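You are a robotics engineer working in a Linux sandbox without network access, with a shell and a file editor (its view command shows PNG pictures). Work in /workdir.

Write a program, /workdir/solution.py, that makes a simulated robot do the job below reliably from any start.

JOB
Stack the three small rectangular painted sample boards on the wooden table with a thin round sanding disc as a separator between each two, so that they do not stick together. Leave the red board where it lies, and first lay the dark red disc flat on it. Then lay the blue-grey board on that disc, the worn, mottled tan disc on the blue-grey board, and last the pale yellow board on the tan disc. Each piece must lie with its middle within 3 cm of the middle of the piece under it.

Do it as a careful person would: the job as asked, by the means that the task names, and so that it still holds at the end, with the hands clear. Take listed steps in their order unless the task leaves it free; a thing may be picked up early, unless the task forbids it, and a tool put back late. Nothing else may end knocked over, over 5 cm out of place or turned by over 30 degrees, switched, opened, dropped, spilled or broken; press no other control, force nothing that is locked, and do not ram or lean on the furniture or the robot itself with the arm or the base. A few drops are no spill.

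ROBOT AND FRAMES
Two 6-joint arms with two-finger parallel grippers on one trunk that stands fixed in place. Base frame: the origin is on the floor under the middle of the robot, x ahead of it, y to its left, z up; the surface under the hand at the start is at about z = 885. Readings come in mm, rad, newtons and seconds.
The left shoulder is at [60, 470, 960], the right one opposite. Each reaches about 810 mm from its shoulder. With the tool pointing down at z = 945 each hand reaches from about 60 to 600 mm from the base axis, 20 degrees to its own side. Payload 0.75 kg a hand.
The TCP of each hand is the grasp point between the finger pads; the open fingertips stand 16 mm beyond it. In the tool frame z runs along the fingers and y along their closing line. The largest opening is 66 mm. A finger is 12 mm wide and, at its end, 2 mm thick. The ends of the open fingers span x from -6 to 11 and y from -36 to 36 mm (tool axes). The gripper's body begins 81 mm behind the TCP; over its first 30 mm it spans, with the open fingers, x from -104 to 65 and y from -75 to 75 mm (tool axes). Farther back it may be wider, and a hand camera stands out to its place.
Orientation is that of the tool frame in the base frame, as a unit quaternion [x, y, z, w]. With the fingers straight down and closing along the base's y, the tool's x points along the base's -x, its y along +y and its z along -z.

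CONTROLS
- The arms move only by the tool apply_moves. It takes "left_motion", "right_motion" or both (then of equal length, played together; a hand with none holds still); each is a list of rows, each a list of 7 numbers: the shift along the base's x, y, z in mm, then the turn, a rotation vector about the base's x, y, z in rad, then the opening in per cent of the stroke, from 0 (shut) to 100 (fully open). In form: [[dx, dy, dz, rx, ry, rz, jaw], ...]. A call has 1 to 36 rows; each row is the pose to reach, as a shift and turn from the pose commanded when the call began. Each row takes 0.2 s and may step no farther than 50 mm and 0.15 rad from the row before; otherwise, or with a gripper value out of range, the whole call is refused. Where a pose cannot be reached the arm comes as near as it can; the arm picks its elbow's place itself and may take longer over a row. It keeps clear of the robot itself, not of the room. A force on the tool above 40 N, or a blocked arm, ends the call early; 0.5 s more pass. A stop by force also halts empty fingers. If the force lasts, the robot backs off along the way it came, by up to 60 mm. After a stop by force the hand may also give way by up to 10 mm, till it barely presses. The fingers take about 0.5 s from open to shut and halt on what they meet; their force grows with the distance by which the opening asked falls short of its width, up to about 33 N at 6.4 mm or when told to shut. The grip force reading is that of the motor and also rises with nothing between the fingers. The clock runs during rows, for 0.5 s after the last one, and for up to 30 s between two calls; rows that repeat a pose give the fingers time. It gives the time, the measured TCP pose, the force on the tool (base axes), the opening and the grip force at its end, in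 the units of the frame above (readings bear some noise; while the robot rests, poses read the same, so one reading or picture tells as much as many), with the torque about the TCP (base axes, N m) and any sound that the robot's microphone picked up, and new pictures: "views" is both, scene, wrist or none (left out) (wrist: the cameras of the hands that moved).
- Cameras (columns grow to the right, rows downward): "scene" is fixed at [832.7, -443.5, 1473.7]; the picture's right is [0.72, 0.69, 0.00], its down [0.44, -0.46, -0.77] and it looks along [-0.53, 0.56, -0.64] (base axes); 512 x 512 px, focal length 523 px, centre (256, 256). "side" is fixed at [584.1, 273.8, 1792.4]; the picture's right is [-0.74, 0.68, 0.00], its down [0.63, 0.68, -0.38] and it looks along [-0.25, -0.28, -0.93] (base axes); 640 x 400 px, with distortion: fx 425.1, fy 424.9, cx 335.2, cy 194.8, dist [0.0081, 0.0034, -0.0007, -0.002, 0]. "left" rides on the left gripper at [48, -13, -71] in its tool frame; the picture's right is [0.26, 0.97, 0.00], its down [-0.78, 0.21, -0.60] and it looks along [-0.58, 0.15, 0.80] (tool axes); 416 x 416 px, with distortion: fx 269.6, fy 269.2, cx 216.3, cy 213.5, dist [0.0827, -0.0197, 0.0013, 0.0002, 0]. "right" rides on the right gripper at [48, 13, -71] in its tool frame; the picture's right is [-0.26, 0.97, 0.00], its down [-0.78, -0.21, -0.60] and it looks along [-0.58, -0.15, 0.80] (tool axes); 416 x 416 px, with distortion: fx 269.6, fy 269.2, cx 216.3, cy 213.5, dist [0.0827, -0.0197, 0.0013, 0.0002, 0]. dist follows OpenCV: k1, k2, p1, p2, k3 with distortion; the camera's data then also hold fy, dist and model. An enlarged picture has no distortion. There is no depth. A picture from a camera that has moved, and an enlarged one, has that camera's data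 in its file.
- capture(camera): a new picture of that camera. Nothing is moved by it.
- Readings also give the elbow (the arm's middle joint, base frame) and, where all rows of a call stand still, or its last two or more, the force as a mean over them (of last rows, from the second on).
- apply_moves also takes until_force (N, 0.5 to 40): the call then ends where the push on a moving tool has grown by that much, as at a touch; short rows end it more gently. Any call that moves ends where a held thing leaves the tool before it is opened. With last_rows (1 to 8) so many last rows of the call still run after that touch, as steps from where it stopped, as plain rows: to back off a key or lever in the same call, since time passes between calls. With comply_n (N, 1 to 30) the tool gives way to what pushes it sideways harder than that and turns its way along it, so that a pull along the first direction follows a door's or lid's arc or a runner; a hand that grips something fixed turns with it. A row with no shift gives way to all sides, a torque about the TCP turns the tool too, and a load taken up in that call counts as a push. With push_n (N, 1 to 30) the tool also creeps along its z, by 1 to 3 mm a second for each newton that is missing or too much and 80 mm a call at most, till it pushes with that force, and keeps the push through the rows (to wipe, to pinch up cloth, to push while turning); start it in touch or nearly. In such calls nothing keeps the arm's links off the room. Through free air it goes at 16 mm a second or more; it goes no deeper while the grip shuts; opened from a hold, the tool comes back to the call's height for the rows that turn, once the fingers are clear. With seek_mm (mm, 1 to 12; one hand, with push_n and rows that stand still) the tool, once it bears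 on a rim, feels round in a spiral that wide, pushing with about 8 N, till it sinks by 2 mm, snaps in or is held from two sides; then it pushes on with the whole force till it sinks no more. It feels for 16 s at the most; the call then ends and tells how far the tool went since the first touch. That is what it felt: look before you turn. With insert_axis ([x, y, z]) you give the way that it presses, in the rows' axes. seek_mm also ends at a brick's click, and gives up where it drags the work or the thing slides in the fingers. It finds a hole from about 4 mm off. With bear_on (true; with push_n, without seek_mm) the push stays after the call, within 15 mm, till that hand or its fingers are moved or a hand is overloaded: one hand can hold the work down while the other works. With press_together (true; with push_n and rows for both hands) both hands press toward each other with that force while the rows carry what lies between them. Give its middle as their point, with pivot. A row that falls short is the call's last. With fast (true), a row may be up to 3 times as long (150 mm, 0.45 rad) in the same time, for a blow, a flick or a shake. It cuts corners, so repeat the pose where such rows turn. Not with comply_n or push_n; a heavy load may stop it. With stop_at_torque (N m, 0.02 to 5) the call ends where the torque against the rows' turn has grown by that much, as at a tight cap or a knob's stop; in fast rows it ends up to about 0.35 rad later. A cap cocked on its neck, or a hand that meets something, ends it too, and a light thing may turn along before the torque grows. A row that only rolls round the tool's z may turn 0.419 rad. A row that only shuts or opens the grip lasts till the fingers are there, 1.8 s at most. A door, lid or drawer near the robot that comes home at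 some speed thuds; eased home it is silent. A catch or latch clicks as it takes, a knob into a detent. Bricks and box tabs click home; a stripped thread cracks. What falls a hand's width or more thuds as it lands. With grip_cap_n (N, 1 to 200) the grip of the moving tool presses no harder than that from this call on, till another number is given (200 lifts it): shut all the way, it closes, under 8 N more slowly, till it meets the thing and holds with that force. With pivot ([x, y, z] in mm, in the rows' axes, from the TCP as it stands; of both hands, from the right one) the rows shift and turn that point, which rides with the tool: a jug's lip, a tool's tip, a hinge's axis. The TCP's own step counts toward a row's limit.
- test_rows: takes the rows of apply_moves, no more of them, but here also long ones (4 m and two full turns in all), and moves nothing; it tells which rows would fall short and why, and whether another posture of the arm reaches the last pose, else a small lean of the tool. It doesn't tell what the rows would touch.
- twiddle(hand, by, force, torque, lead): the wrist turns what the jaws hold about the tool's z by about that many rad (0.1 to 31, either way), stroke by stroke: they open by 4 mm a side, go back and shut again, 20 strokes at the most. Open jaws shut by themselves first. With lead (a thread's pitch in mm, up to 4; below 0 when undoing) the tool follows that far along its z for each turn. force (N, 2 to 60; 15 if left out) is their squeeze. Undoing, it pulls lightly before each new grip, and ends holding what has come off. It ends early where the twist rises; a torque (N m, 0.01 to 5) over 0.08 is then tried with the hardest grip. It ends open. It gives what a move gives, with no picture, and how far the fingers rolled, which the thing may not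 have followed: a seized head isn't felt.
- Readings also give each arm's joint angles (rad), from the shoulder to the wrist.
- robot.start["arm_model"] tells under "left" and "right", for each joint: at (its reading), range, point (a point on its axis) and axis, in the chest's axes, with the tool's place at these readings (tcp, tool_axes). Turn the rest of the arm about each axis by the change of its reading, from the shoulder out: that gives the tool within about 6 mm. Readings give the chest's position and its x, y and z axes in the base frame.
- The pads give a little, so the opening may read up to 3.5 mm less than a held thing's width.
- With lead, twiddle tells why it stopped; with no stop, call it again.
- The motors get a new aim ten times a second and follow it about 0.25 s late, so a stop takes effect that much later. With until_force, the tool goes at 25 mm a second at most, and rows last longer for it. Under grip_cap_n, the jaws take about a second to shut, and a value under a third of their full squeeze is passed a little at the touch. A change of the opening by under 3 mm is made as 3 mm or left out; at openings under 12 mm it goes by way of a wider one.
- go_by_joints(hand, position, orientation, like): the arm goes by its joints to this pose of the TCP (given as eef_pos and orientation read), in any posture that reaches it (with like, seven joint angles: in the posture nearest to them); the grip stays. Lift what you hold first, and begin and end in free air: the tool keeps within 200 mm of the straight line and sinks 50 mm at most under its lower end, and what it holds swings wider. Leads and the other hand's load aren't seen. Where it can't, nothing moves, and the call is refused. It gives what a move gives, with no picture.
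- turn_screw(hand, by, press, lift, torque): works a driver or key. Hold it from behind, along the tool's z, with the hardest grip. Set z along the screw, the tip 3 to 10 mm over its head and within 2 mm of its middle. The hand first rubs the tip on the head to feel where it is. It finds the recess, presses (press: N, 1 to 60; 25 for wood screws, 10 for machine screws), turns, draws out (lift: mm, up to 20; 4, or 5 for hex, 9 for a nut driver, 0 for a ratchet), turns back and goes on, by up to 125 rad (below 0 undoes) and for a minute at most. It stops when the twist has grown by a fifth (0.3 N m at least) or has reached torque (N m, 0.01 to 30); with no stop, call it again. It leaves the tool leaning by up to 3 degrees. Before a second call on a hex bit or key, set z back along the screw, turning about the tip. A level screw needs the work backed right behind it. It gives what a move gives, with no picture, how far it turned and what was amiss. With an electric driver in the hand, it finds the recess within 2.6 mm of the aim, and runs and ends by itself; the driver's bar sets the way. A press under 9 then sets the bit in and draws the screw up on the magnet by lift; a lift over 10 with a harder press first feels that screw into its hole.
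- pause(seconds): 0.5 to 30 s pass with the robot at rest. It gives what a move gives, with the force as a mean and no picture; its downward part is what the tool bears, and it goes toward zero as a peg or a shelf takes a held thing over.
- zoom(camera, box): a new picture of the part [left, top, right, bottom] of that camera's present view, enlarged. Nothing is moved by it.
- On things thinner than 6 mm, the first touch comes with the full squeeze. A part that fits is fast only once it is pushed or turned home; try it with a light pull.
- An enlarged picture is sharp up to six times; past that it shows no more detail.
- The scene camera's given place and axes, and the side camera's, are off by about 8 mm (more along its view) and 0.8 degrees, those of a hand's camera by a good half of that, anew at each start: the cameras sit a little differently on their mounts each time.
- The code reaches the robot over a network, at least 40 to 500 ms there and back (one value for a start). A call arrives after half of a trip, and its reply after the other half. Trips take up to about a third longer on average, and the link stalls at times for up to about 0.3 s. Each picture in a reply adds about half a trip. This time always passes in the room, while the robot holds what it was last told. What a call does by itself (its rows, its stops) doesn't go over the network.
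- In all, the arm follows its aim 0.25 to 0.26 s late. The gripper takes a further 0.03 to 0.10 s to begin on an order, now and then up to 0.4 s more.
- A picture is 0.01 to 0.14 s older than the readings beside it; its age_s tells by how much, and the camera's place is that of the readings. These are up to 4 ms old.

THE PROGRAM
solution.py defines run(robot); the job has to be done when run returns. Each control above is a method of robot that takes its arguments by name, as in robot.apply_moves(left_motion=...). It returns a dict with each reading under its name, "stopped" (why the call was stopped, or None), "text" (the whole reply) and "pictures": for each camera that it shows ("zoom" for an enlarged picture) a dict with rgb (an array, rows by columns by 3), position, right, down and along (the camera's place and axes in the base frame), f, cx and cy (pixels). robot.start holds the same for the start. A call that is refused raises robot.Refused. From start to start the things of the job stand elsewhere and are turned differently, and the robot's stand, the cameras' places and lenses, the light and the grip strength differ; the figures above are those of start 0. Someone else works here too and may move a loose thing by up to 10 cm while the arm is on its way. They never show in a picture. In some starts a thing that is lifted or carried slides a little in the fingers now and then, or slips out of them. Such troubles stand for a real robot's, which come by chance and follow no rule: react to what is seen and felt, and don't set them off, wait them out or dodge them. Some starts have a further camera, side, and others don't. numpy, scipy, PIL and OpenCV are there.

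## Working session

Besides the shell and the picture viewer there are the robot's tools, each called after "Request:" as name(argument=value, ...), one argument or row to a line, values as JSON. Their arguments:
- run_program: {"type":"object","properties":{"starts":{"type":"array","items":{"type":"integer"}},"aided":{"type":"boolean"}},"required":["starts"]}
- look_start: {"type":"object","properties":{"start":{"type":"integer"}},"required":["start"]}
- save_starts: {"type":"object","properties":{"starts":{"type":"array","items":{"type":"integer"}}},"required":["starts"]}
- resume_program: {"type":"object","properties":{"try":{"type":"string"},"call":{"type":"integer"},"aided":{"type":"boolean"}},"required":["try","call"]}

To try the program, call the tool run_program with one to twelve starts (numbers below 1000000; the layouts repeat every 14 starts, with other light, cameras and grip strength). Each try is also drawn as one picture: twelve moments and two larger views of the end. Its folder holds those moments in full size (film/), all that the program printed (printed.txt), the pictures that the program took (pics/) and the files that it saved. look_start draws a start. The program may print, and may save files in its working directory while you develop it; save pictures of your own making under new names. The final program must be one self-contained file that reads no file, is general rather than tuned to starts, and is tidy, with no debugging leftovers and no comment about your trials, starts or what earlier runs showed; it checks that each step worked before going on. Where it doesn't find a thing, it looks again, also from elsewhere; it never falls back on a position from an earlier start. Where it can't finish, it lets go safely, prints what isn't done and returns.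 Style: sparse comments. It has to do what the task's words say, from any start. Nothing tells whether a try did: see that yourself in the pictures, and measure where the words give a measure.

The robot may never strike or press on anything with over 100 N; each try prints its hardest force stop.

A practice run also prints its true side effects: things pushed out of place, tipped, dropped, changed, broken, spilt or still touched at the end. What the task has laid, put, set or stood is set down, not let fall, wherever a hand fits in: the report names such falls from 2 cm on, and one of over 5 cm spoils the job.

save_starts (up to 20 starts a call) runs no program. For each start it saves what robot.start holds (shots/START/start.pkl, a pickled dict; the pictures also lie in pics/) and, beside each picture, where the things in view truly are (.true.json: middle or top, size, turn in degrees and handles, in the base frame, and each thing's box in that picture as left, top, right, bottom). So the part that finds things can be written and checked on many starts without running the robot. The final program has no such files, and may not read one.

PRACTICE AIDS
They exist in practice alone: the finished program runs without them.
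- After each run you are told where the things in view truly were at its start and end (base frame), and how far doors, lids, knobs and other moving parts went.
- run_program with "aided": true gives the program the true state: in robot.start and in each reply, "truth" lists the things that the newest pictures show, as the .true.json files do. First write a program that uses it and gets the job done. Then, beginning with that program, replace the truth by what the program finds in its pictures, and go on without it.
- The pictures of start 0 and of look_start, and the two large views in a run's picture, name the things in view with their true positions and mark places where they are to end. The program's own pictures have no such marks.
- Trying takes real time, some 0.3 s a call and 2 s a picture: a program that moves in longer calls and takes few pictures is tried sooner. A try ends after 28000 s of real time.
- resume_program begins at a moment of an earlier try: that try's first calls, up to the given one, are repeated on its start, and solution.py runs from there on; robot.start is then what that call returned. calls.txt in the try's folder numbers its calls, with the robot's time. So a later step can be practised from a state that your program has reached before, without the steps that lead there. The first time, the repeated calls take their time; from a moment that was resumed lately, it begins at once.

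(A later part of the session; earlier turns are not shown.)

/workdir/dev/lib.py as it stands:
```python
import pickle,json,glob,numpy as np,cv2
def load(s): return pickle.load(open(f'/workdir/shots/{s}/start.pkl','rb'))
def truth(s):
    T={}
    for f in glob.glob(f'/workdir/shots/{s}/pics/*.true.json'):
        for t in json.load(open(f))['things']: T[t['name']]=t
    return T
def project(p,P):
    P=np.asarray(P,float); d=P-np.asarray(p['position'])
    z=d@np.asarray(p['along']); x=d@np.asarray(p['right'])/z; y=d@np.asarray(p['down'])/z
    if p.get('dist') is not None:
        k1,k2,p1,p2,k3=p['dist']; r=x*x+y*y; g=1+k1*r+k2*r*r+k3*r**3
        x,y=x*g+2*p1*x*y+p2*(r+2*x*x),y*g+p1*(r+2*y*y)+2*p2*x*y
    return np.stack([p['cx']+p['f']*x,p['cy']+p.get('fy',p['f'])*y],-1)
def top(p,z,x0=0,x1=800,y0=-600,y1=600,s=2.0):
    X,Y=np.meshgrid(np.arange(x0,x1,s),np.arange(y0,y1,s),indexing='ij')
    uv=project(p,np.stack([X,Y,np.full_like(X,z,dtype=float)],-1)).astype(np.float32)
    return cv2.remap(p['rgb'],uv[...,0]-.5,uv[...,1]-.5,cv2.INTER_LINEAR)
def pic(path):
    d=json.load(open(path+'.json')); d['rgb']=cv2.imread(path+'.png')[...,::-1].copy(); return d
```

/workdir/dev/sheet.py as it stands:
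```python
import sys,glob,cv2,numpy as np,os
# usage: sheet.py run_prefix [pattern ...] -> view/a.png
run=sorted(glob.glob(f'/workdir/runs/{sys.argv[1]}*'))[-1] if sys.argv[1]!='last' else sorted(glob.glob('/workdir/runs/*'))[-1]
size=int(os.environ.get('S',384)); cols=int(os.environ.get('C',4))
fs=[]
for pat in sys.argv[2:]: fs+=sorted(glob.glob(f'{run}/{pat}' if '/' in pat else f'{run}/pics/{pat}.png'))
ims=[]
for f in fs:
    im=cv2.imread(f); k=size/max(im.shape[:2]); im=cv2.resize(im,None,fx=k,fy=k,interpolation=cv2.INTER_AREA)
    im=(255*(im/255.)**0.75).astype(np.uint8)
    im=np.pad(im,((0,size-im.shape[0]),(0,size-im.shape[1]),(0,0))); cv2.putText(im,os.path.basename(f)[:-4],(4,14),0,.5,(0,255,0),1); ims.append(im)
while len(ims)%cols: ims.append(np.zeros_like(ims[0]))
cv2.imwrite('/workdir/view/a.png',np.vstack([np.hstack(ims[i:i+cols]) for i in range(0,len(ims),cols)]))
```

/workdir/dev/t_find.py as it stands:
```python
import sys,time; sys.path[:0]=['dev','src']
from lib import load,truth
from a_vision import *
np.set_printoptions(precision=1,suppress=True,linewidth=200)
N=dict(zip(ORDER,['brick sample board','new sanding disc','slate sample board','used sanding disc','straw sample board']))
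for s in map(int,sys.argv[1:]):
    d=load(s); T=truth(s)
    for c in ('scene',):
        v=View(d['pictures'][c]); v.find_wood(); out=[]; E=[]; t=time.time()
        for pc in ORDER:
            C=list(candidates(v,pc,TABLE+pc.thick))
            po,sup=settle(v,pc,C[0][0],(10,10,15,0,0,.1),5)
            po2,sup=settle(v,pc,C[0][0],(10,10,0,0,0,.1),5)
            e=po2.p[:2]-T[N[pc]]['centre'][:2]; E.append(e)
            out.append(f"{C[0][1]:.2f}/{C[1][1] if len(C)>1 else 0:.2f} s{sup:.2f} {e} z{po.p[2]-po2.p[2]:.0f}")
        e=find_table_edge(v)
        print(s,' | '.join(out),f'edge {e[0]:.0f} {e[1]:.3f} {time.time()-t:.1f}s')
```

```bash
cd /workdir && python3 dev/t_find.py 0 1 2 3 4 5 6 7 8 9 10 11 12 13; nproc
```

```text
0 0.89/0.47 s0.93 [10.3 -4.7] z-2 | 0.96/0.28 s1.00 [13.1 -5.1] z-4 | 0.91/0.40 s0.99 [ 11.9 -12.2] z-0 | 0.97/0.31 s0.89 [ 8.7 -0.9] z-5 | 0.92/0.39 s0.85 [ 4.4 -2. ] z-12 edge 261 0.012 1.8s
1 0.80/0.49 s0.54 [-11.2 -19.4] z4 | 0.95/0.25 s1.00 [ -8.9 -18.4] z1 | 0.92/0.40 s0.98 [ -8.5 -16.7] z10 | 0.88/0.17 s0.96 [-12.3 -22.3] z5 | 0.94/0.45 s0.99 [-11.2 -22. ] z-2 edge 290 0.009 1.8s
2 0.90/0.50 s1.00 [ 0.9 -8.5] z9 | 0.94/0.26 s1.00 [ -2.5 -11.5] z-3 | 0.91/0.34 s0.99 [ -3.  -11.2] z7 | 0.95/0.19 s0.91 [ 0.8 -7.6] z-2 | 0.94/0.41 s1.00 [-2.9 -6.2] z-8 edge 251 -0.009 1.8s
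3 0.90/0.46 s0.81 [-0.7 12.4] z-0 | 0.94/0.27 s1.00 [-1.9 11.6] z-10 | 0.92/0.40 s0.97 [-4.6 11. ] z-3 | 0.90/0.16 s0.83 [ 1.2 17.1] z-10 | 0.90/0.40 s0.71 [-4.3 17.6] z-19 edge 252 -0.009 1.8s
4 0.85/0.46 s0.77 [-14.7  -3.7] z8 | 0.91/0.21 s1.00 [-15.3  -4. ] z3 | 0.83/0.32 s0.88 [-14.3  -5.5] z8 | 0.77/0.16 s0.95 [-15.9  -4.9] z8 | 0.85/0.41 s1.00 [-13.1  -5.3] z3 edge 227 -0.028 1.7s
5 0.90/0.44 s0.97 [13.4 -5.9] z3 | 0.96/0.27 s0.78 [14.4 -6.7] z-9 | 0.93/0.43 s1.00 [13.4 -8.6] z-0 | 0.95/0.22 s0.95 [ 8.7 -5.8] z-5 | 0.94/0.48 s1.00 [ 6.6 -5.9] z-1 edge 314 0.027 1.7s
6 0.88/0.51 s0.88 [ 15.1 -10.2] z-9 | 0.96/0.29 s1.00 [ 18.  -11.5] z-3 | 0.91/0.39 s0.89 [ 17.6 -13.1] z4 | 0.95/0.17 s0.98 [ 13.7 -11.2] z3 | 0.94/0.45 s1.00 [ 13.6 -11.4] z-1 edge 317 0.014 1.7s
7 0.78/0.46 s0.74 [ -3.8 -11.7] z6 | 0.96/0.23 s1.00 [ -6.4 -13.4] z2 | 0.93/0.41 s1.00 [ -4.6 -12.5] z5 | 0.90/0.24 s0.94 [ -7.9 -16.1] z6 | 0.94/0.44 s1.00 [ -6.4 -14.4] z0 edge 242 0.003 1.7s
8 0.74/0.49 s0.88 [19.8 11.9] z-1 | 0.96/0.26 s0.95 [18.8  4.8] z-9 | 0.87/0.43 s0.94 [17.   6.7] z-7 | 0.91/0.12 s0.90 [21.1 12.4] z-4 | 0.89/0.40 s0.91 [16.8  9.7] z-8 edge 273 -0.004 1.9s
9 0.85/0.49 s0.52 [-19.1 -15.5] z15 | 0.96/0.24 s0.98 [-20.4 -12.5] z7 | 0.92/0.41 s0.97 [-17.5 -11.3] z11 | 0.87/0.24 s0.79 [-25.5 -19.6] z11 | 0.89/0.40 s1.00 [-21.6 -16.8] z6 edge 239 0.009 1.9s
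10 0.80/0.49 s0.64 [-20.8 -13.9] z5 | 0.97/0.35 s0.59 [-23.6  -5. ] z6 | 0.93/0.44 s0.65 [-23.   -1.6] z11 | 0.95/0.20 s0.83 [-21.5 -17.2] z5 | 0.93/0.50 s0.82 [-11.1 -13.5] z10 edge 221 -0.018 1.8s
11 0.88/0.52 s0.83 [9.1 8. ] z7 | 0.96/0.25 s1.00 [10.   7.5] z-4 | 0.93/0.37 s1.00 [10.4  7. ] z8 | 0.91/0.20 s0.99 [8.6 8.6] z1 | 0.93/0.46 s1.00 [7.4 7. ] z-5 edge 260 0.004 1.8s
12 0.72/0.54 s0.50 [-2.7  0.6] z9 | 0.97/0.29 s1.00 [-4.9  2.6] z8 | 0.93/0.38 s0.68 [-4.6  1.2] z15 | 0.92/0.19 s0.86 [-11.4  -2.8] z3 | 0.94/0.46 s0.99 [-7.7 -2.2] z4 edge 238 0.012 1.9s
13 0.86/0.51 s0.77 [ 2.6 10.6] z4 | 0.98/0.22 s1.00 [-4.   9.2] z-4 | 0.94/0.38 s0.99 [-5.5 11.3] z6 | 0.96/0.16 s0.93 [ 5.  12.7] z-12 | 0.93/0.42 s0.51 [ 0.5 16.5] z-20 edge 257 -0.033 1.9s
2
```

Request:
run_program(
  starts=[0,1,3,4],
  aided=true,
)

```text
start 0: the program ran to its end; ended at 302 s after 207 calls; force stops 0; side effects: disc used doesn't lie flat; picture: runs/010_start0/film.png
truly, at the start (base frame, mm): new sanding disc middle [383.0, 225.0, 886.0], turned 127.0 degrees; brick sample board middle [448.0, 45.0, 888.0], turned 110.0 degrees; slate sample board middle [557.0, 254.0, 888.0], turned 90.0 degrees; used sanding disc middle [390.0, -120.0, 886.0], turned 90.0 degrees; straw sample board middle [554.0, -136.0, 888.0], turned 90.0 degrees
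truly, at the end (base frame, mm): new sanding disc middle [449.0, 43.0, 893.0], turned 131.0 degrees; brick sample board middle [448.0, 45.0, 888.0], turned 110.0 degrees; slate sample board middle [493.0, 73.0, 897.0], turned 86.0 degrees; used sanding disc middle [504.0, 78.0, 899.0], turned 104.0 degrees; straw sample board middle [517.0, 84.0, 902.0], turned 113.0 degrees
et slate=[498.3  74.4 896. ] err[6.3 2.4 0. ] y86 t0
[152 219s]    find blue-grey board 0.43 0.51
[152 219s] target slate=[498.4  74.2 896. ] err[6.4 1.2 0. ] y86 t1
[155 222s] held [ 7.5 -2.  -3.3] [ 0.5  1.3 -0.7] (0.90) 0.70 33.20 used=[509.1  74.4 936.5] tilt 30 err[ 5.1  2.4 -0.5] y104 t30
[159 226s] down 12.00 [-0.2  1.4  0.6]
[160 228s] opened depth 31.28
[161 230s] low [ 1.4 -1.6  2.3]
[165 240s]    find tan disc 0.96 0.66
[165 240s]    find pale yellow board 0.93 1.00
[166 240s]    find tan disc 0.96 0.72
[166 240s] laid [8.6 3.7 2. ] used=[506.9  77.9 900. ] err[5.9 1.9 0. ] y104 t1
[170 248s]    find pale yellow board 0.79 0.81
[170 248s] hover [-0.5  2.8 22.6] route ([ 269.9 -180.   891. ]) straw=[ 556.8 -135.9  888. ] err[ 2.8  0.1 -0. ] y90 t0
[172 250s] press 7.50 [4.8 3.6 6.6]
[173 251s] press 4.20 [5.8 4.1 7. ]
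[174 252s] press 3.00 [ 7.2  7.5 10.1]
[175 253s] press 2.70 [10.5 10.  14.6]
[176 254s] drag [ 502.5 -139.9  908.6] strain [ -2.8   1.5 -11.4] [16.5 13.9  2.8]
[177 256s] drag [ 449.6 -149.9  908.5] strain [ -3.4   1.2 -13.3] [13.9 12.5  2.8]
[178 258s] drag [ 396.2 -158.9  908.3] strain [ -3.1   0.8 -15.7] [12.2 12.4  2.7]
[179 259s] drag [ 344.3 -167.7  907.8] strain [ -4.6   1.3 -17.8] [10.  12.4  4.3]
[180 261s] drag [ 291.  -173.3  907.4] strain [ -4.9  -0.1 -19.7] [ 9.5 11.8  4.1]
[181 261s]    find pale yellow board 0.74 0.88
[181 261s] dragged [ 291.8 -180.2  891. ] straw=[ 299.9 -175.8  888. ] err[ 0.9  4.2 -0. ] y88 t0
[182 263s] drag [ 264.1 -173.   907.3] strain [ -6.1  -0.3 -21.8] [11.  10.8  5.1]
[185 267s]    find pale yellow board 0.92 0.96
[185 267s] at edge 21.35 straw=[ 271.3 -176.4  888. ] err[ 0.3  4.6 -0. ] y88 t0
[186 267s] wrist [  5.3 -10.1   1.2] [-1.3  1.4 -6. ] (0.83 0.74)
[189 273s] lifted
[190 276s] shut 4.90 33.50 (0.00 26.20) depth 33.00
[192 277s] held [ 1.3 -2.1 -0.3] [ 0.9  0.7 -0.5] (0.93) 4.90 33.30 straw=[ 314.7 -180.   935.3] tilt 29 err[-0.3  4.   0.3] y88 t29
[194 281s]    find tan disc 0.58 0.61
[194 281s] target used=[507.3  77.3 900. ] err[6.3 1.3 1. ] y104 t1
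[197 284s] held [15.2 -2.5 -0.8] [ 1.3 -0.   0.5] (0.89) 4.90 33.10 straw=[527.8  78.4 945.1] tilt 28 err[5.8 1.4 0.1] y115 t27
[200 288s] down 24.00 [ 0.9 -0.9 -7.4]
[201 290s] opened depth 31.67
[202 292s] low [-1.4 -0.4  0.3]
[206 301s]    find pale yellow board 0.87 0.76
[207 301s]    find pale yellow board 0.88 0.34
[207 301s] laid [16.5  8.   6. ] straw=[523.8  85.3 904. ] err[6.8 1.3 2. ] y113 t7
All five pieces are stacked.

start 1: the program ran to its end; ended at 246 s after 175 calls; force stops 0; side effects: none; picture: runs/010_start1/film.png
truly, at the start (base frame, mm): new sanding disc middle [425.0, 206.0, 886.0], turned -76.0 degrees; brick sample board middle [489.0, 42.0, 888.0], turned 62.0 degrees; slate sample board middle [625.0, 167.0, 888.0], turned 90.0 degrees; used sanding disc middle [440.0, -120.0, 886.0], turned 90.0 degrees; straw sample board middle [599.0, -175.0, 888.0], turned 90.0 degrees
truly, at the end (base frame, mm): new sanding disc middle [501.0, 43.0, 892.0], turned -78.0 degrees; brick sample board middle [489.0, 42.0, 888.0], turned 62.0 degrees; slate sample board middle [512.0, 44.0, 896.0], turned 90.0 degrees; used sanding disc middle [518.0, 45.0, 900.0], turned 105.0 degrees; straw sample board middle [534.0, 48.0, 904.0], turned 101.0 degrees
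ed=[ 364.6 -159.   935.5] tilt 29 err[-1.4  5.   1.5] y93 t28
[124 169s]    find blue-grey board 0.50 0.70
[124 169s] target slate=[513.9  51.  896. ] err[1.9 7.  0. ] y90 t0
[126 171s] held [-0.4 -0.9 -1.6] [ 0.  -0.3  0. ] (0.86) 0.90 29.60 used=[517.1  50.7 939.6] tilt 28 err[ 1.1  6.7 -0.4] y103 t27
[128 173s] down 12.00 [-0.4  0.8 -1. ]
[129 175s] opened depth 30.05
[130 177s] low [ 2.4 -2.   2.7]
[134 186s]    find tan disc 0.91 0.94
[134 186s]    find pale yellow board 0.94 0.99
[135 186s]    find tan disc 0.91 0.76
[135 186s] laid [6.6 0.5 2. ] used=[520.4  51.5 900. ] err[2.4 6.5 0. ] y106 t0
[139 195s]    find pale yellow board 0.91 0.79
[139 195s] hover [-2.1  2.4 21.2] route ([ 319.1 -195.   891. ]) straw=[ 600.  -171.5  888. ] err[1.  3.5 0. ] y90 t0
[141 197s] press 3.20 [4.6 2.7 6.3]
[142 198s] press -0.20 [4.3 2.3 7.3]
[143 199s] press -1.40 [10.3  7.6  9.7]
[144 199s] press -1.60 [12.7  9.9 13.9]
[145 201s] drag [ 544.5 -172.9  904.4] strain [ -2.4   3.4 -11.5] [17.4 11.8  2.6]
[146 203s] drag [ 492.4 -180.1  904.4] strain [ -2.9   3.2 -13.5] [14.1 10.4  2.1]
[147 204s] drag [ 440.3 -185.4  904.1] strain [ -2.8   2.5 -16. ] [12.  10.7  2.5]
[148 206s] drag [ 392.1 -189.9  903.9] strain [ -6.7   3.1 -18.6] [11.5 10.8  4.7]
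[149 207s] drag [ 338.8 -191.5  903.5] strain [ -5.3   3.6 -20. ] [ 9.9 10.7  2.8]
[150 207s]    find pale yellow board 0.78 0.74
[150 207s] dragged [ 341.4 -198.5  891. ] straw=[ 357.  -195.2  888. ] err[-1.   2.8  0. ] y93 t0
[151 209s] drag [ 304.  -192.2  903.1] strain [ -6.1   0.7 -22.4] [10.6 10.5  6.4]
[154 214s]    find pale yellow board 0.92 0.77
[154 214s] at edge 26.28 straw=[ 325.4 -196.   888. ] err[-1.6  2.   0. ] y93 t0
[155 214s] wrist [-4.1 12.7  5.8] [-0.4 -2.   2.6] (0.84 0.97)
[158 220s] lifted
[159 222s] shut 5.00 29.20 (0.00 22.80) depth 30.75
[161 223s] held [4.5 3.  2.8] [-1.3  1.   0.1] (0.92) 5.00 29.30 straw=[ 371.3 -191.   938.3] tilt 29 err[0.3 6.  3.3] y93 t29
[163 227s]    find tan disc 0.54 0.64
[163 227s] target used=[520.7  51.9 900. ] err[2.7 6.9 0. ] y106 t0
[166 229s] held [-1.1 -2.4 -3.8] [-0.5 -0.7 -1. ] (0.94) 5.00 29.00 straw=[524.6  53.1 941.9] tilt 27 err[ 1.6  7.1 -0.1] y101 t27
[168 232s] down 12.00 [-1.4  1.5  2.4]
[169 233s] opened depth 28.15
[170 236s] low [ 2.  -5.6 -1.6]
[174 245s]    find pale yellow board 0.93 0.97
[175 245s]    find pale yellow board 0.94 0.99
[175 245s] laid [15.  3.  6.] straw=[535.7  54.9 904. ] err[1.7 6.9 0. ] y101 t0
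All five pieces are stacked.

start 3: the program ran to its end; ended at 304 s after 168 calls; force stops 0; side effects: none; picture: runs/010_start3/film.png
truly, at the start (base frame, mm): new sanding disc middle [383.0, 120.0, 886.0], turned 96.0 degrees; brick sample board middle [428.0, -22.0, 888.0], turned 73.0 degrees; slate sample board middle [574.0, 112.0, 888.0], turned 90.0 degrees; used sanding disc middle [390.0, -220.0, 886.0], turned 90.0 degrees; straw sample board middle [517.0, -202.0, 888.0], turned 90.0 degrees
truly, at the end (base frame, mm): new sanding disc middle [432.0, -20.0, 892.0], turned 97.0 degrees; brick sample board middle [428.0, -22.0, 888.0], turned 73.0 degrees; slate sample board middle [443.0, -19.0, 896.0], turned 92.0 degrees; used sanding disc middle [447.0, -17.0, 900.0], turned 91.0 degrees; straw sample board middle [461.0, -21.0, 903.0], turned 90.0 degrees
.  -193.3  935.1] tilt 29 err[-3.   2.7  1.1] y91 t29
[117 210s]    find blue-grey board 0.47 0.62
[117 210s] target slate=[438.4 -13.6 896. ] err[-3.6  5.4  0. ] y91 t0
[119 212s] held [-1.   0.6  2.2] [ 0.3  0.1 -0.2] (0.91) 0.90 33.30 used=[441.6 -11.9 944.8] tilt 28 err[-2.4  3.1  3.8] y91 t29
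[121 216s] down 0.00 [0.  0.3 1.4]
[122 218s] opened depth 32.00
[123 220s] low [ 0.7 -0.8  4.5]
[127 230s]    find tan disc 0.95 0.81
[127 230s]    find pale yellow board 0.92 1.00
[128 230s]    find tan disc 0.96 0.72
[128 230s] laid [7.  0.4 2. ] used=[445.4 -13.2 900. ] err[-3.6  4.8  0. ] y92 t0
[132 240s]    find pale yellow board 0.78 0.76
[132 240s] hover [-0.7  1.1 24.1] route ([ 266.9 -195.   891. ]) straw=[ 516.  -198.1  888. ] err[-2.   3.9  0. ] y90 t0
[134 243s] press 5.10 [1.7 0.9 5.2]
[135 244s] press 1.20 [0.9 1.  5.7]
[136 246s] press 0.70 [ 1.2  2.2 10.6]
[137 247s] press 0.40 [ 1.6  2.  14.7]
[138 249s] drag [ 470.  -192.4  906.5] strain [ -2.5   0.9 -11.6] [13.2  9.8  3.1]
[139 250s] drag [ 424.8 -192.9  906.4] strain [ -3.5   1.4 -13.2] [12.5 10.4  3.1]
[140 252s] drag [ 380.6 -191.5  906.2] strain [ -4.7  -0.1 -15.4] [11.5  8.9  4.2]
[141 254s] drag [ 336.4 -190.4  905.9] strain [ -5.5   0.2 -17. ] [11.3  8.9  4.6]
[142 256s] drag [ 290.3 -189.1  906.2] strain [ -6.2   0.1 -19.2] [9.4 9.6 5.2]
[143 256s]    find pale yellow board 0.73 0.77
[143 256s] dragged [ 290.1 -195.   891. ] straw=[ 293.6 -195.8  888. ] err[-3.4  3.2 -0. ] y90 t0
[144 258s] drag [ 267.8 -187.8  905.9] strain [ -7.2  -1.3 -19.9] [10.1  9.4  8.2]
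[147 264s]    find pale yellow board 0.93 0.94
[147 264s] at edge 23.25 straw=[ 270.2 -195.5  888. ] err[-2.8  3.5 -0. ] y90 t0
[148 264s] wrist [-0.7  3.   3.2] [-3.1 -1.9  2.1] (0.88 1.00)
[151 272s] lifted
[152 275s] shut 4.80 33.00 (0.00 25.90) depth 33.00
[154 277s] held [ 1.9 -1.4 -0.9] [-0.   0.7 -0.4] (0.85) 4.80 33.30 straw=[ 312.8 -195.8  934.2] tilt 29 err[-3.2  2.2  1.2] y90 t29
[156 281s]    find tan disc 0.55 0.57
[156 281s] target used=[445.5 -13.2 900. ] err[-3.5  4.8  0. ] y92 t0
[158 284s] held [ 4.4  2.9 -3.7] [ 0.2 -0.6 -0.3] (0.94) 4.80 33.80 straw=[454.4 -10.4 940.8] tilt 28 err[-3.6  4.6  1.8] y89 t28
[161 288s] down 0.00 [-0.1 -1.   1.3]
[162 290s] opened depth 30.98
[163 293s] low [-0.5 -0.3  1.3]
[167 302s]    find pale yellow board 0.94 0.80
[168 302s]    find pale yellow board 0.95 0.99
[168 302s] laid [12.3 -2.3  6. ] straw=[457.8 -15.5 904. ] err[-3.2  5.5  1. ] y90 t0
All five pieces are stacked.

start 4: the program ran to its end; ended at 296 s after 204 calls; force stops 0; side effects: none; picture: runs/010_start4/film.png
truly, at the start (base frame, mm): new sanding disc middle [390.0, 220.0, 886.0], turned 90.0 degrees; brick sample board middle [413.0, 47.0, 888.0], turned 16.0 degrees; slate sample board middle [535.0, 195.0, 888.0], turned 90.0 degrees; used sanding disc middle [390.0, -120.0, 886.0], turned 90.0 degrees; straw sample board middle [562.0, -178.0, 888.0], turned 90.0 degrees
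truly, at the end (base frame, mm): new sanding disc middle [422.0, 36.0, 892.0], turned 100.0 degrees; brick sample board middle [413.0, 46.0, 888.0], turned 16.0 degrees; slate sample board middle [436.0, 41.0, 896.0], turned 101.0 degrees; used sanding disc middle [409.0, 54.0, 900.0], turned 81.0 degrees; straw sample board middle [420.0, 55.0, 904.0], turned 91.0 degrees
.55 0.78
[151 218s] target used=[434.8  48.3 900. ] err[ 0.8 -0.7 -0. ] y93 t0
[154 221s] held [-1.5  1.1 -3.3] [-0.  -0.5 -0.6] (0.92) 5.00 22.70 straw=[439.3  52.1 944.1] tilt 27 err[ 0.3  1.1 -1.9] y89 t27
[156 223s] down 0.00 [ 0.1 -2.2 -1.8]
[157 226s] opened depth 29.29
[158 228s] low [-0.6  1.2  0.5]
[162 237s]    find pale yellow board 0.88 0.94
[163 237s]    find pale yellow board 0.88 0.96
[163 237s] laid [27.7 -4.   6. ] straw=[462.6  44.4 904. ] err[ 0.6 -0.6 -0. ] y88 t0
[167 245s]    find pale yellow board 0.66 0.42
[167 245s] hover [-1.5 -1.8 20.6] route ([460.2 143.4 891. ] [270.9 210.  891. ]) straw=[463.7  52.5 888. ] err[ -0.3   8.5 -16. ] y87 t0
[169 247s] press 14.10 [  7. -10.  17.]
[170 248s] press 14.30 [  9.1 -12.4  15.8]
[171 250s] drag [460.1  95.4 918.4] strain [ 1.4  1.4 -9.6] [ 13.3 -17.8   2.3]
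[172 251s] drag [460.2 140.8 912.2] strain [ 1.4  1.  -7.5] [ 12.5 -13.8   0.1]
[173 253s] drag [416.  157.1 911.4] strain [ -0.6   0.9 -16.5] [ 12.7 -12.6   4.7]
[174 254s] drag [372.5 172.6 910.8] strain [ -0.6   1.7 -18.3] [ 10.6 -11.5   5.8]
[175 256s] drag [329.4 188.  906. ] strain [  0.2   2.1 -15.1] [ 10.  -11.6   3. ]
[176 257s] drag [292.7 202.5 905.8] strain [ -3.2   4.1 -22. ] [  9.4 -11.2   9.4]
[177 257s]    find pale yellow board 0.69 0.72
[177 257s] dragged [291.4 207.1 891. ] straw=[308.7 183.8 888. ] err[-0.3 -0.2 -0. ] y79 t0
[178 259s] drag [255.5 199.2 906.1] strain [ -3.8   3.3 -21.9] [  8.7 -10.5   8. ]
[181 263s]    find pale yellow board 0.87 0.97
[181 263s] at edge 19.94 straw=[270.7 181.3 888. ] err[-0.3  0.3  0. ] y79 t0
[182 263s] wrist [-1.2  1.4  0.3] [ 0.7 -0.3 -0.1] (0.81 0.93)
[185 269s] lifted
[186 272s] shut 5.00 21.80 (0.00 16.70) depth 33.00
[188 273s] held [ 1.5  1.5 -0.3] [-0.8  0.2  0.8] (0.91) 5.00 21.70 straw=[313.9 178.6 936.4] tilt 28 err[-1.1  0.6 -0.6] y80 t28
[191 276s]    find tan disc 0.49 0.67
[191 276s] target used=[410.  54. 900.] err[-0.  0. -0.] y81 t0
[193 278s]    find tan disc 0.54 0.76
[193 278s] target used=[410.  54. 900.] err[-0. -0. -0.] y81 t0
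[195 280s] held [ 0.1 -0.1 -1.6] [ 0.2  0.2 -0.3] (0.91) 5.00 22.20 straw=[415.4  55.5 942. ] tilt 28 err[-0.6  1.5 -1. ] y90 t28
[197 282s] down -0.00 [1.1 0.9 0.4]
[198 284s] opened depth 31.81
[199 287s] low [-0.5 -0.5  2.2]
[203 295s]    find pale yellow board 0.88 0.82
[204 295s]    find pale yellow board 0.89 0.93
[204 295s] laid [10.4  0.3  6. ] straw=[420.4  54.3 904. ] err[ 0.4 -0.7 -0. ] y91 t0
All five pieces are stacked.
```

```bash
cd /workdir && grep -v -e 'press' -e ' drag ' runs/010_start0/printed.txt | head -110
```

```text
[3 10s]    find red board 0.89 0.95
[3 10s]    find dark red disc 0.96 1.00
[3 10s]    find blue-grey board 0.91 0.99
[3 10s]    find tan disc 0.97 0.91
[3 10s]    find pale yellow board 0.92 0.84
[4 10s] height red board 8.08 0.97
[5 10s] height dark red disc 8.49 1.00
[6 10s] height blue-grey board 12.30 0.99
[7 10s] height tan disc 13.53 0.99
[8 10s] height pale yellow board 14.37 1.00
[8 10s]    find red board 0.89 0.84
[8 10s]    find dark red disc 0.97 1.00
[8 10s]    find blue-grey board 0.92 0.70
[8 10s]    find tan disc 0.97 0.88
[8 10s]    find pale yellow board 0.93 1.00
[8 10s] start fit [ 3.8 -5.6 -3.3] [ 3.8 -2.5  2.4] (0.01 0.85 0.89)
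[8 10s] start fit [ 2.4 -1.  -1.3] [-0.4 -3.6  0.5] (0.00 0.98 1.00)
[9 10s] shift [ 3.1 -3.3 12.3] edge (252.16 0.01)
[10 10s]    find dark red disc 0.97 1.00
[10 10s]    find blue-grey board 0.92 0.70
[10 10s]    find tan disc 0.97 0.89
[10 10s]    find pale yellow board 0.93 1.00
[10 10s]    find red board 0.90 0.85
[10 10s] review new=[390.  230.2 886. ] err[7.  5.2 0. ] y127 t0 slate=[567.5 256.2 888. ] err[10.5  2.2  0. ] y90 t0 used=[ 391.3 -116.5  886. ] err[1.3 3.5 0. ] y90 t0 straw=[ 556.9 -136.   888. ] err[ 2.9  0.  -0. ] y90 t0 brick=[452.   48.2 888. ] err[4.  3.2 0. ] y110 t0
[14 23s]    find dark red disc 0.96 0.58
[14 23s] hover [-0.9 -1.1 24.3] route ([275.6 195.  887. ]) new=[390.6 229.7 886. ] err[7.6 4.7 0. ] y127 t0
[21 30s]    find dark red disc 0.93 0.59
[21 30s] dragged [300.2 195.  887. ] new=[301.7 195.9 886. ] err[6.7 5.9 0. ] y127 t0
[25 36s]    find dark red disc 0.98 0.58
[25 36s] at edge 23.92 new=[278.5 195.7 886. ] err[6.5 6.7 0. ] y127 t0
[26 36s] wrist [  2.2  22.6 -10.2] [2.2 3.7 1.1] (0.93 0.82)
[29 42s] lifted
[30 44s] shut 0.70 33.00 (0.00 22.80) depth 33.00
[32 46s] held [ 2.6 -2.2  3.1] [-1.   0.4  0.9] (0.91) 0.70 33.00 new=[321.7 192.3 938.1] tilt 29 err[7.7 4.3 3.1] y124 t28
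[34 48s]    find red board 0.63 0.65
[34 48s] target brick=[454.   48.5 888. ] err[6.  3.5 0. ] y110 t0
[36 50s] held [ 1.5 -4.6 -1.6] [-0.5  0.2  0.5] (0.88) 0.70 32.80 new=[459.9  44.2 933. ] tilt 28 err[4.9 2.2 1. ] y123 t28
[38 52s] down -0.00 [ 0.5  0.4 -0.4]
[39 55s] opened depth 32.22
[40 58s] low [-1.2 -0.4  0.7]
[44 66s]    find dark red disc 0.93 0.83
[44 66s]    find blue-grey board 0.92 0.70
[44 66s]    find tan disc 0.97 0.89
[44 66s]    find pale yellow board 0.93 1.00
[45 66s]    find dark red disc 0.95 0.77
[45 66s] laid [-1.2 -1.7  2. ] new=[452.9  46.8 892. ] err[4.9 3.8 0. ] y130 t0
[50 75s]    find blue-grey board 0.90 0.92
[50 75s] hover [ 1.1  0.9 20.6] route ([274.6 195.  891. ]) slate=[565.4 256.8 888. ] err[8.4 2.8 0. ] y90 t0
[62 89s]    find blue-grey board 0.80 0.65
[62 89s] dragged [297.2 192.7 891. ] slate=[295.3 196.5 888. ] err[9.3 7.5 0. ] y91 t0
[66 95s]    find blue-grey board 0.94 0.92
[66 95s] at edge 17.02 slate=[271.6 195.8 888. ] err[5.6 7.8 0. ] y91 t0
[67 95s] wrist [ 0.6 23.1 -9.3] [2.3 3.9 1.6] (0.90 0.81)
[71 102s] lifted
[72 104s] shut 4.90 33.10 (0.00 24.40) depth 33.00
[74 106s] held [ 0.4  0.8 -0.9] [-0.7  0.7  0.6] (0.92) 4.90 33.20 slate=[312.8 196.  935.8] tilt 29 err[ 3.8  8.  -0.2] y92 t29
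[76 109s]    find dark red disc 0.52 0.65
[76 109s] target new=[453.7  46.4 892. ] err[5.7 3.4 0. ] y130 t0
[78 110s] held [ 3.3 -6.6 -0.3] [-1.4  0.1 -0.6] (0.92) 4.90 32.70 slate=[461.9  39.9 936.5] tilt 28 err[ 2.9  3.9 -0.5] y90 t27
[80 113s] down -0.00 [ 0.2  1.2 -0.7]
[81 114s] opened depth 32.25
[82 117s] low [ 0.3 -1.4  6.3]
[86 126s]    find blue-grey board 0.93 0.83
[86 126s]    find tan disc 0.97 0.85
[86 126s]    find pale yellow board 0.93 1.00
[87 126s]    find blue-grey board 0.95 0.99
[87 126s] laid [28.5 -1.4  6. ] slate=[482.2  45.  896. ] err[5.2 2.  0. ] y92 t0
[91 134s]    find blue-grey board 0.90 0.56
[91 134s] hover [-1.9 -1.  22.9] route ([476.3 141.6 891. ] [274.8 210.  891. ]) slate=[478.3  51.1 888. ] err[ 1.3  8.1 -8. ] y92 t0
[101 147s]    find blue-grey board 0.86 0.84
[101 147s] dragged [297.2 209.2 891. ] slate=[308.7 194.9 888. ] err[5.7 6.9 0. ] y92 t0
[105 153s]    find blue-grey board 0.93 0.95
[105 153s] at edge 20.28 slate=[274.9 195.6 888. ] err[4.9 7.6 0. ] y92 t0
[106 153s] wrist [ 0.3 23.2 -9.1] [2.4 4.  1.8] (0.93 0.73)
[109 159s] lifted
[110 162s] shut 4.90 33.00 (0.00 25.50) depth 33.00
[112 163s] held [ 0.8  1.2 -0.2] [-0.4 -0.3  1.3] (0.92) 4.90 32.90 slate=[318.1 195.  936.1] tilt 28 err[ 4.1  8.  -0.9] y93 t27
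[114 166s]    find dark red disc 0.50 0.61
[114 166s] target new=[453.   46.3 892. ] err[5.  3.3 0. ] y130 t0
[116 168s] held [ 7.1 -6.7 -3. ] [-1.4  0.8 -0.7] (0.92) 4.90 33.10 slate=[464.9  38.6 933.9] tilt 29 err[ 3.9  3.6 -1.1] y91 t28
[118 170s] down -0.00 [-0.7  2.6 -0.6]
[119 172s] opened depth 32.15
[120 175s] low [ 0.  -0.7  4.3]
[124 183s]    find blue-grey board 0.94 0.82
[124 183s]    find tan disc 0.97 0.88
[124 183s]    find pale yellow board 0.93 1.00
[125 183s]    find blue-grey board 0.95 0.99
[125 183s] laid [25.  -1.5  6. ] slate=[478.   44.8 896. ] err[5.  2.8 0. ] y92 t0
[129 190s]    find tan disc 0.92 0.88
[129 190s] hover [-0.1  0.5 23.6] route ([ 271.1 -165.   887. ]) used=[ 391.9 -116.8  886. ] err[1.9 3.2 0. ] y90 t0
[136 198s]    find tan disc 0.89 0.88
[136 198s] dragged [ 292.4 -164.8  887. ] used=[ 296.6 -162.5  886. ] err[0.6 4.5 0. ] y90 t0
[140 204s]    find tan disc 0.97 1.00
[140 204s] at edge 23.26 used=[ 273.4 -161.5  886. ] err[0.4 4.5 0. ] y90 t0
[141 204s] wrist [  7.  -11.2  -0.8] [-0.6  1.2 -5.3] (0.83 1.00)
[144 210s] lifted
[145 212s] shut 0.70 32.80 (0.00 25.70) depth 33.00
[147 213s] held [ 2.6 -3.1  1.3] [ 0.7  0.3 -0.7] (0.93) 1.00 32.60 used=[ 316.8 -164.4  936.4] tilt 29 err[0.8 3.6 0.4] y90 t28
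[150 217s]    find blue-grey board 0.62 0.72
[150 217s] target slate=[498.3  74.4 896. ] err[6.3 2.4 0. ] y86 t0
[152 219s]    find blue-grey board 0.43 0.51
[152 219s] target slate=[498.4  74.2 896. ] err[6.4 1.2 0. ] y86 t1
[155 222s] held [ 7.5 -2.  -3.3] [ 0.5  1.3 -0.7] (0.90) 0.70 33.20 used=[509.1  74.4 936.5] tilt 30 err[ 5.1  2.4 -0.5] y104 t30
[159 226s] down 12.00 [-0.2  1.4  0.6]
[160 228s] opened depth 31.28
[161 230s] low [ 1.4 -1.6  2.3]
[165 240s]    find tan disc 0.96 0.66
[165 240s]    find pale yellow board 0.93 1.00
[166 240s]    find tan disc 0.96 0.72
[166 240s] laid [8.6 3.7 2. ] used=[506.9  77.9 900. ] err[5.9 1.9 0. ] y104 t1
```

```bash
cd /workdir && grep -e 'held' -e target -e down -e opened -e low -e laid -e While -e shut -e 'dragged' -e 'at edge' runs/010_start4/printed.txt | grep -v find; echo; grep -e 'held' -e target -e down -e opened -e ' low' -e laid -e While -e shut -e dragged -e 'at edge' runs/010_start1/printed.txt | grep -v find
```

```text
[8 10s] height pale yellow board -3.51 1.00
[22 30s] dragged [293.8 195.  887. ] new=[299.6 193.6 886. ] err[-0.4 -1.4  0. ] y89 t0
[26 37s] at edge 22.03 new=[272.8 194.1 886. ] err[-0.2 -0.9  0. ] y89 t0
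[31 46s] shut 1.00 22.00 (0.00 17.30) depth 33.00
[33 47s] held [0.5 1.9 0.2] [-0.6  0.6  0.6] (0.90) 1.00 22.00 new=[314.3 195.5 935.3] tilt 29 err[-0.7  0.5  0.3] y89 t28
[35 50s] target brick=[413.5  46.8 888. ] err[ 0.5 -0.2 -0. ] y16 t0
[37 52s] held [ 1.  -0.1 -0.8] [ 0.1  0.2 -0.1] (0.89) 1.00 21.80 new=[418.7  46.4 933.8] tilt 28 err[-0.3  0.4 -0.2] y89 t28
[40 55s] down -0.00 [-1.1 -0.5 -0.4]
[41 57s] opened depth 32.66
[42 60s] low [-0.   1.2  0.1]
[47 68s] laid [3.9 0.2 2. ] new=[417.4  46.9 892. ] err[ 0.4 -0.1 -0. ] y90 t0
[62 89s] dragged [294.1 193.9 891. ] slate=[305.1 195.6 888. ] err[-0.9 -0.4  0. ] y90 t0
[66 95s] at edge 24.61 slate=[275.4 194.4 888. ] err[-0.6  0.4  0. ] y90 t0
[71 103s] shut 5.00 22.10 (0.00 17.00) depth 32.71
[73 105s] held [-0.1  2.1 -3.3] [-0.6  0.7  0.7] (0.91) 5.00 22.40 slate=[317.5 195.6 933.1] tilt 29 err[-1.5  1.6 -1.9] y90 t29
[75 108s] target new=[417.4  46.8 892. ] err[ 0.4 -0.2 -0. ] y90 t0
[77 109s] held [ 0.9  0.1 -1.4] [-0.1  0.1  0. ] (0.92) 5.00 22.10 slate=[422.8  46.2 936.2] tilt 28 err[-0.2  2.2 -2.8] y90 t28
[79 112s] down -0.00 [ 1.2  0.5 -1. ]
[80 114s] opened depth 31.26
[81 116s] low [-1.   1.4  1.4]
[86 124s] laid [15.8  2.1  6. ] slate=[433.2  48.9 896. ] err[ 0.2 -0.1 -0. ] y92 t0
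[98 140s] dragged [ 292.1 -165.2  887. ] used=[ 296.1 -163.1  886. ] err[-0.9 -1.1  0. ] y92 t0
[102 146s] at edge 23.86 used=[ 273.7 -162.1  886. ] err[-1.3 -1.1  0. ] y92 t0
[107 154s] shut 1.00 22.10 (0.00 15.60) depth 33.00
[109 156s] held [ 2.4 -1.7  2.3] [-0.6  0.7  0.6] (0.92) 1.00 22.20 used=[ 317.2 -162.8  938.6] tilt 29 err[ 0.2 -1.8  2.6] y92 t29
[111 159s] target slate=[433.1  48.9 896. ] err[ 0.1 -0.1 -0. ] y92 t0
[113 161s] held [-0.5 -0.4 -0.8] [ 0.2  0.1 -0.2] (0.91) 1.00 22.20 used=[436.6  49.6 940.9] tilt 28 err[ 0.6 -1.4  1.9] y91 t28
[116 164s] down 0.00 [-1.1 -0.3  0.3]
[117 166s] opened depth 31.99
[118 169s] low [-0.3 -0.7  0.2]
[123 178s] laid [ 1.6 -0.4  2. ] used=[434.7  48.4 900. ] err[ 0.7 -0.6 -0. ] y93 t0
[138 199s] dragged [ 293.1 -194.8  891. ] straw=[ 303.8 -192.9  888. ] err[-0.2 -0.9 -0. ] y90 t0
[142 205s] at edge 26.08 straw=[ 275.8 -191.2  888. ] err[-0.2 -1.2 -0. ] y90 t0
[147 213s] shut 5.00 22.00 (0.00 17.20) depth 31.05
[149 215s] held [ 2.7 -0.1  1.1] [-1.1  1.1  0.6] (0.93) 5.00 21.60 straw=[ 319.9 -190.7  937.3] tilt 29 err[ 0.9 -1.7  3.3] y91 t29
[151 218s] target used=[434.8  48.3 900. ] err[ 0.8 -0.7 -0. ] y93 t0
[154 221s] held [-1.5  1.1 -3.3] [-0.  -0.5 -0.6] (0.92) 5.00 22.70 straw=[439.3  52.1 944.1] tilt 27 err[ 0.3  1.1 -1.9] y89 t27
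[156 223s] down 0.00 [ 0.1 -2.2 -1.8]
[157 226s] opened depth 29.29
[158 228s] low [-0.6  1.2  0.5]
[163 237s] laid [27.7 -4.   6. ] straw=[462.6  44.4 904. ] err[ 0.6 -0.6 -0. ] y88 t0
[177 257s] dragged [291.4 207.1 891. ] straw=[308.7 183.8 888. ] err[-0.3 -0.2 -0. ] y79 t0
[181 263s] at edge 19.94 straw=[270.7 181.3 888. ] err[-0.3  0.3  0. ] y79 t0
[186 272s] shut 5.00 21.80 (0.00 16.70) depth 33.00
[188 273s] held [ 1.5  1.5 -0.3] [-0.8  0.2  0.8] (0.91) 5.00 21.70 straw=[313.9 178.6 936.4] tilt 28 err[-1.1  0.6 -0.6] y80 t28
[191 276s] target used=[410.  54. 900.] err[-0.  0. -0.] y81 t0
[193 278s] target used=[410.  54. 900.] err[-0. -0. -0.] y81 t0
[195 280s] held [ 0.1 -0.1 -1.6] [ 0.2  0.2 -0.3] (0.91) 5.00 22.20 straw=[415.4  55.5 942. ] tilt 28 err[-0.6  1.5 -1. ] y90 t28
[197 282s] down -0.00 [1.1 0.9 0.4]
[198 284s] opened depth 31.81
[199 287s] low [-0.5 -0.5  2.2]
[204 295s] laid [10.4  0.3  6. ] straw=[420.4  54.3 904. ] err[ 0.4 -0.7 -0. ] y91 t0

[23 31s] dragged [346.8 195.9 887. ] new=[353.5 193.3 886. ] err[2.5 8.3 0. ] y-77 t0
[27 37s] at edge 21.77 new=[324.2 192.8 886. ] err[1.2 7.8 0. ] y-77 t0
[34 47s] shut 0.90 29.10 (0.00 23.10) depth 33.00
[36 48s] held [ 3.   2.  -0.8] [-1.2 -0.3  1.2] (0.91) 0.90 29.10 new=[366.1 193.5 934.3] tilt 28 err[ 0.1  7.5 -1.7] y-79 t28
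[38 51s] target brick=[490.3  48.8 888. ] err[1.3 6.8 0. ] y62 t0
[41 54s] held [-1.7 -1.1  3.5] [ 0.4 -0.9 -0.4] (0.85) 0.90 28.70 new=[494.   47.3 938.4] tilt 27 err[ 1.   5.3 -1.6] y-78 t27
[45 58s] down -0.00 [-0.6 -1.6 -1. ]
[46 60s] opened depth 29.95
[47 62s] low [ 2.6 -0.6  2.9]
[52 71s] laid [12.5  0.7  2. ] new=[502.8  49.5 892. ] err[1.8 6.5 0. ] y-78 t0
[71 96s] dragged [344.9 197.2 891. ] slate=[366.4 186.5 888. ] err[1.4 7.5 0. ] y88 t0
[75 103s] at edge 30.19 slate=[332.6 187.5 888. ] err[1.6 7.5 0. ] y87 t0
[81 111s] shut 5.00 29.00 (0.00 23.30) depth 26.37
[83 113s] held [ 7.8 -0.6 -5.1] [-0.7  0.9  1.4] (0.94) 5.00 29.50 slate=[381.9 187.7 930.3] tilt 29 err[ 0.9  6.7 -2.7] y88 t30
[85 116s] target new=[503.3  49.7 892. ] err[2.3 6.7 0. ] y-78 t0
[88 118s] held [0.2 0.2 6.1] [0.3 0.2 0.4] (0.94) 5.00 28.90 slate=[507.5  47.4 942.4] tilt 28 err[1.5 7.4 0.4] y91 t28
[91 122s] down -0.00 [ 1.5  0.4 -0.4]
[92 123s] opened depth 17.13
[93 126s] low [-2.7  0.4  0.5]
[98 133s] laid [10.6  1.1  6. ] slate=[513.9  50.8 896. ] err[1.9 6.8 0. ] y90 t0
[111 150s] dragged [ 339.5 -165.5  887. ] used=[ 350.7 -159.8  886. ] err[-1.3  3.2  0. ] y91 t0
[115 156s] at edge 22.59 used=[ 322.  -160.5  886. ] err[-2.   3.5  0. ] y92 t0
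[120 164s] shut 0.90 28.60 (0.00 23.00) depth 33.00
[122 166s] held [3.9 1.  0.9] [-1.4  0.8  1.3] (0.92) 0.90 29.60 used=[ 364.6 -159.   935.5] tilt 29 err[-1.4  5.   1.5] y93 t28
[124 169s] target slate=[513.9  51.  896. ] err[1.9 7.  0. ] y90 t0
[126 171s] held [-0.4 -0.9 -1.6] [ 0.  -0.3  0. ] (0.86) 0.90 29.60 used=[517.1  50.7 939.6] tilt 28 err[ 1.1  6.7 -0.4] y103 t27
[128 173s] down 12.00 [-0.4  0.8 -1. ]
[129 175s] opened depth 30.05
[130 177s] low [ 2.4 -2.   2.7]
[135 186s] laid [6.6 0.5 2. ] used=[520.4  51.5 900. ] err[2.4 6.5 0. ] y106 t0
[150 207s] dragged [ 341.4 -198.5  891. ] straw=[ 357.  -195.2  888. ] err[-1.   2.8  0. ] y93 t0
[154 214s] at edge 26.28 straw=[ 325.4 -196.   888. ] err[-1.6  2.   0. ] y93 t0
[159 222s] shut 5.00 29.20 (0.00 22.80) depth 30.75
[161 223s] held [4.5 3.  2.8] [-1.3  1.   0.1] (0.92) 5.00 29.30 straw=[ 371.3 -191.   938.3] tilt 29 err[0.3 6.  3.3] y93 t29
[163 227s] target used=[520.7  51.9 900. ] err[2.7 6.9 0. ] y106 t0
[166 229s] held [-1.1 -2.4 -3.8] [-0.5 -0.7 -1. ] (0.94) 5.00 29.00 straw=[524.6  53.1 941.9] tilt 27 err[ 1.6  7.1 -0.1] y101 t27
[168 232s] down 12.00 [-1.4  1.5  2.4]
[169 233s] opened depth 28.15
[170 236s] low [ 2.  -5.6 -1.6]
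[175 245s] laid [15.  3.  6.] straw=[535.7  54.9 904. ] err[1.7 6.9 0. ] y101 t0
```

```bash
cd /workdir && ls runs/010_start0/ runs/010_start0/film; ls runs/010_start0/pics | grep png | tr '\n' ' '; sed -n '140,156p' runs/010_start0/calls.txt; S=400 C=4 python3 dev/sheet.py 010_start0 '14[0-9]_*' '15[0-9]_*' '16[0-9]_*' '17[0-9]_*' '18[0-6]_*'
```

```text
runs/010_start0/:
calls.txt
film
film.png
pics
printed.txt
solution.py

runs/010_start0/film:
00_0s.png
01_15s.png
02_33s.png
03_52s.png
04_72s.png
05_95s.png
06_122s.png
07_150s.png
08_183s.png
09_217s.png
10_267s.png
11_302s.png
000_left.png 000_right.png 000_scene.png 000_side.png 005_scene.png 006_zoom.png 007_zoom.png 008_zoom.png 009_zoom.png 010_zoom.png 011_scene.png 012_scene.png 017_zoom.png 025_zoom.png 030_zoom.png 031_left.png 039_zoom.png 041_zoom.png 043_zoom.png 054_scene.png 055_zoom.png 061_zoom.png 076_zoom.png 081_zoom.png 082_left.png 090_zoom.png 093_zoom.png 095_zoom.png 105_scene.png 106_zoom.png 111_zoom.png 122_zoom.png 127_zoom.png 128_left.png 135_zoom.png 137_zoom.png 140_zoom.png 149_scene.png 150_zoom.png 154_zoom.png 162_zoom.png 167_zoom.png 168_right.png 174_zoom.png 177_zoom.png 178_zoom.png 180_zoom.png 183_zoom.png 194_scene.png 195_zoom.png 199_zoom.png 211_zoom.png 216_zoom.png 217_right.png 223_zoom.png 225_zoom.png 229_zoom.png 239_scene.png 240_zoom.png 140 204.1 s zoom
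141 204.3 s capture
142 206.0 s apply_moves
143 207.6 s apply_moves
144 209.6 s apply_moves
145 211.8 s apply_moves
146 213.2 s apply_moves
147 213.4 s zoom
148 217.1 s apply_moves
149 217.2 s zoom
150 217.4 s zoom
151 219.2 s apply_moves
152 219.3 s zoom
153 221.1 s apply_moves
154 222.0 s apply_moves
155 222.1 s zoom
156 223.3 s apply_moves
```

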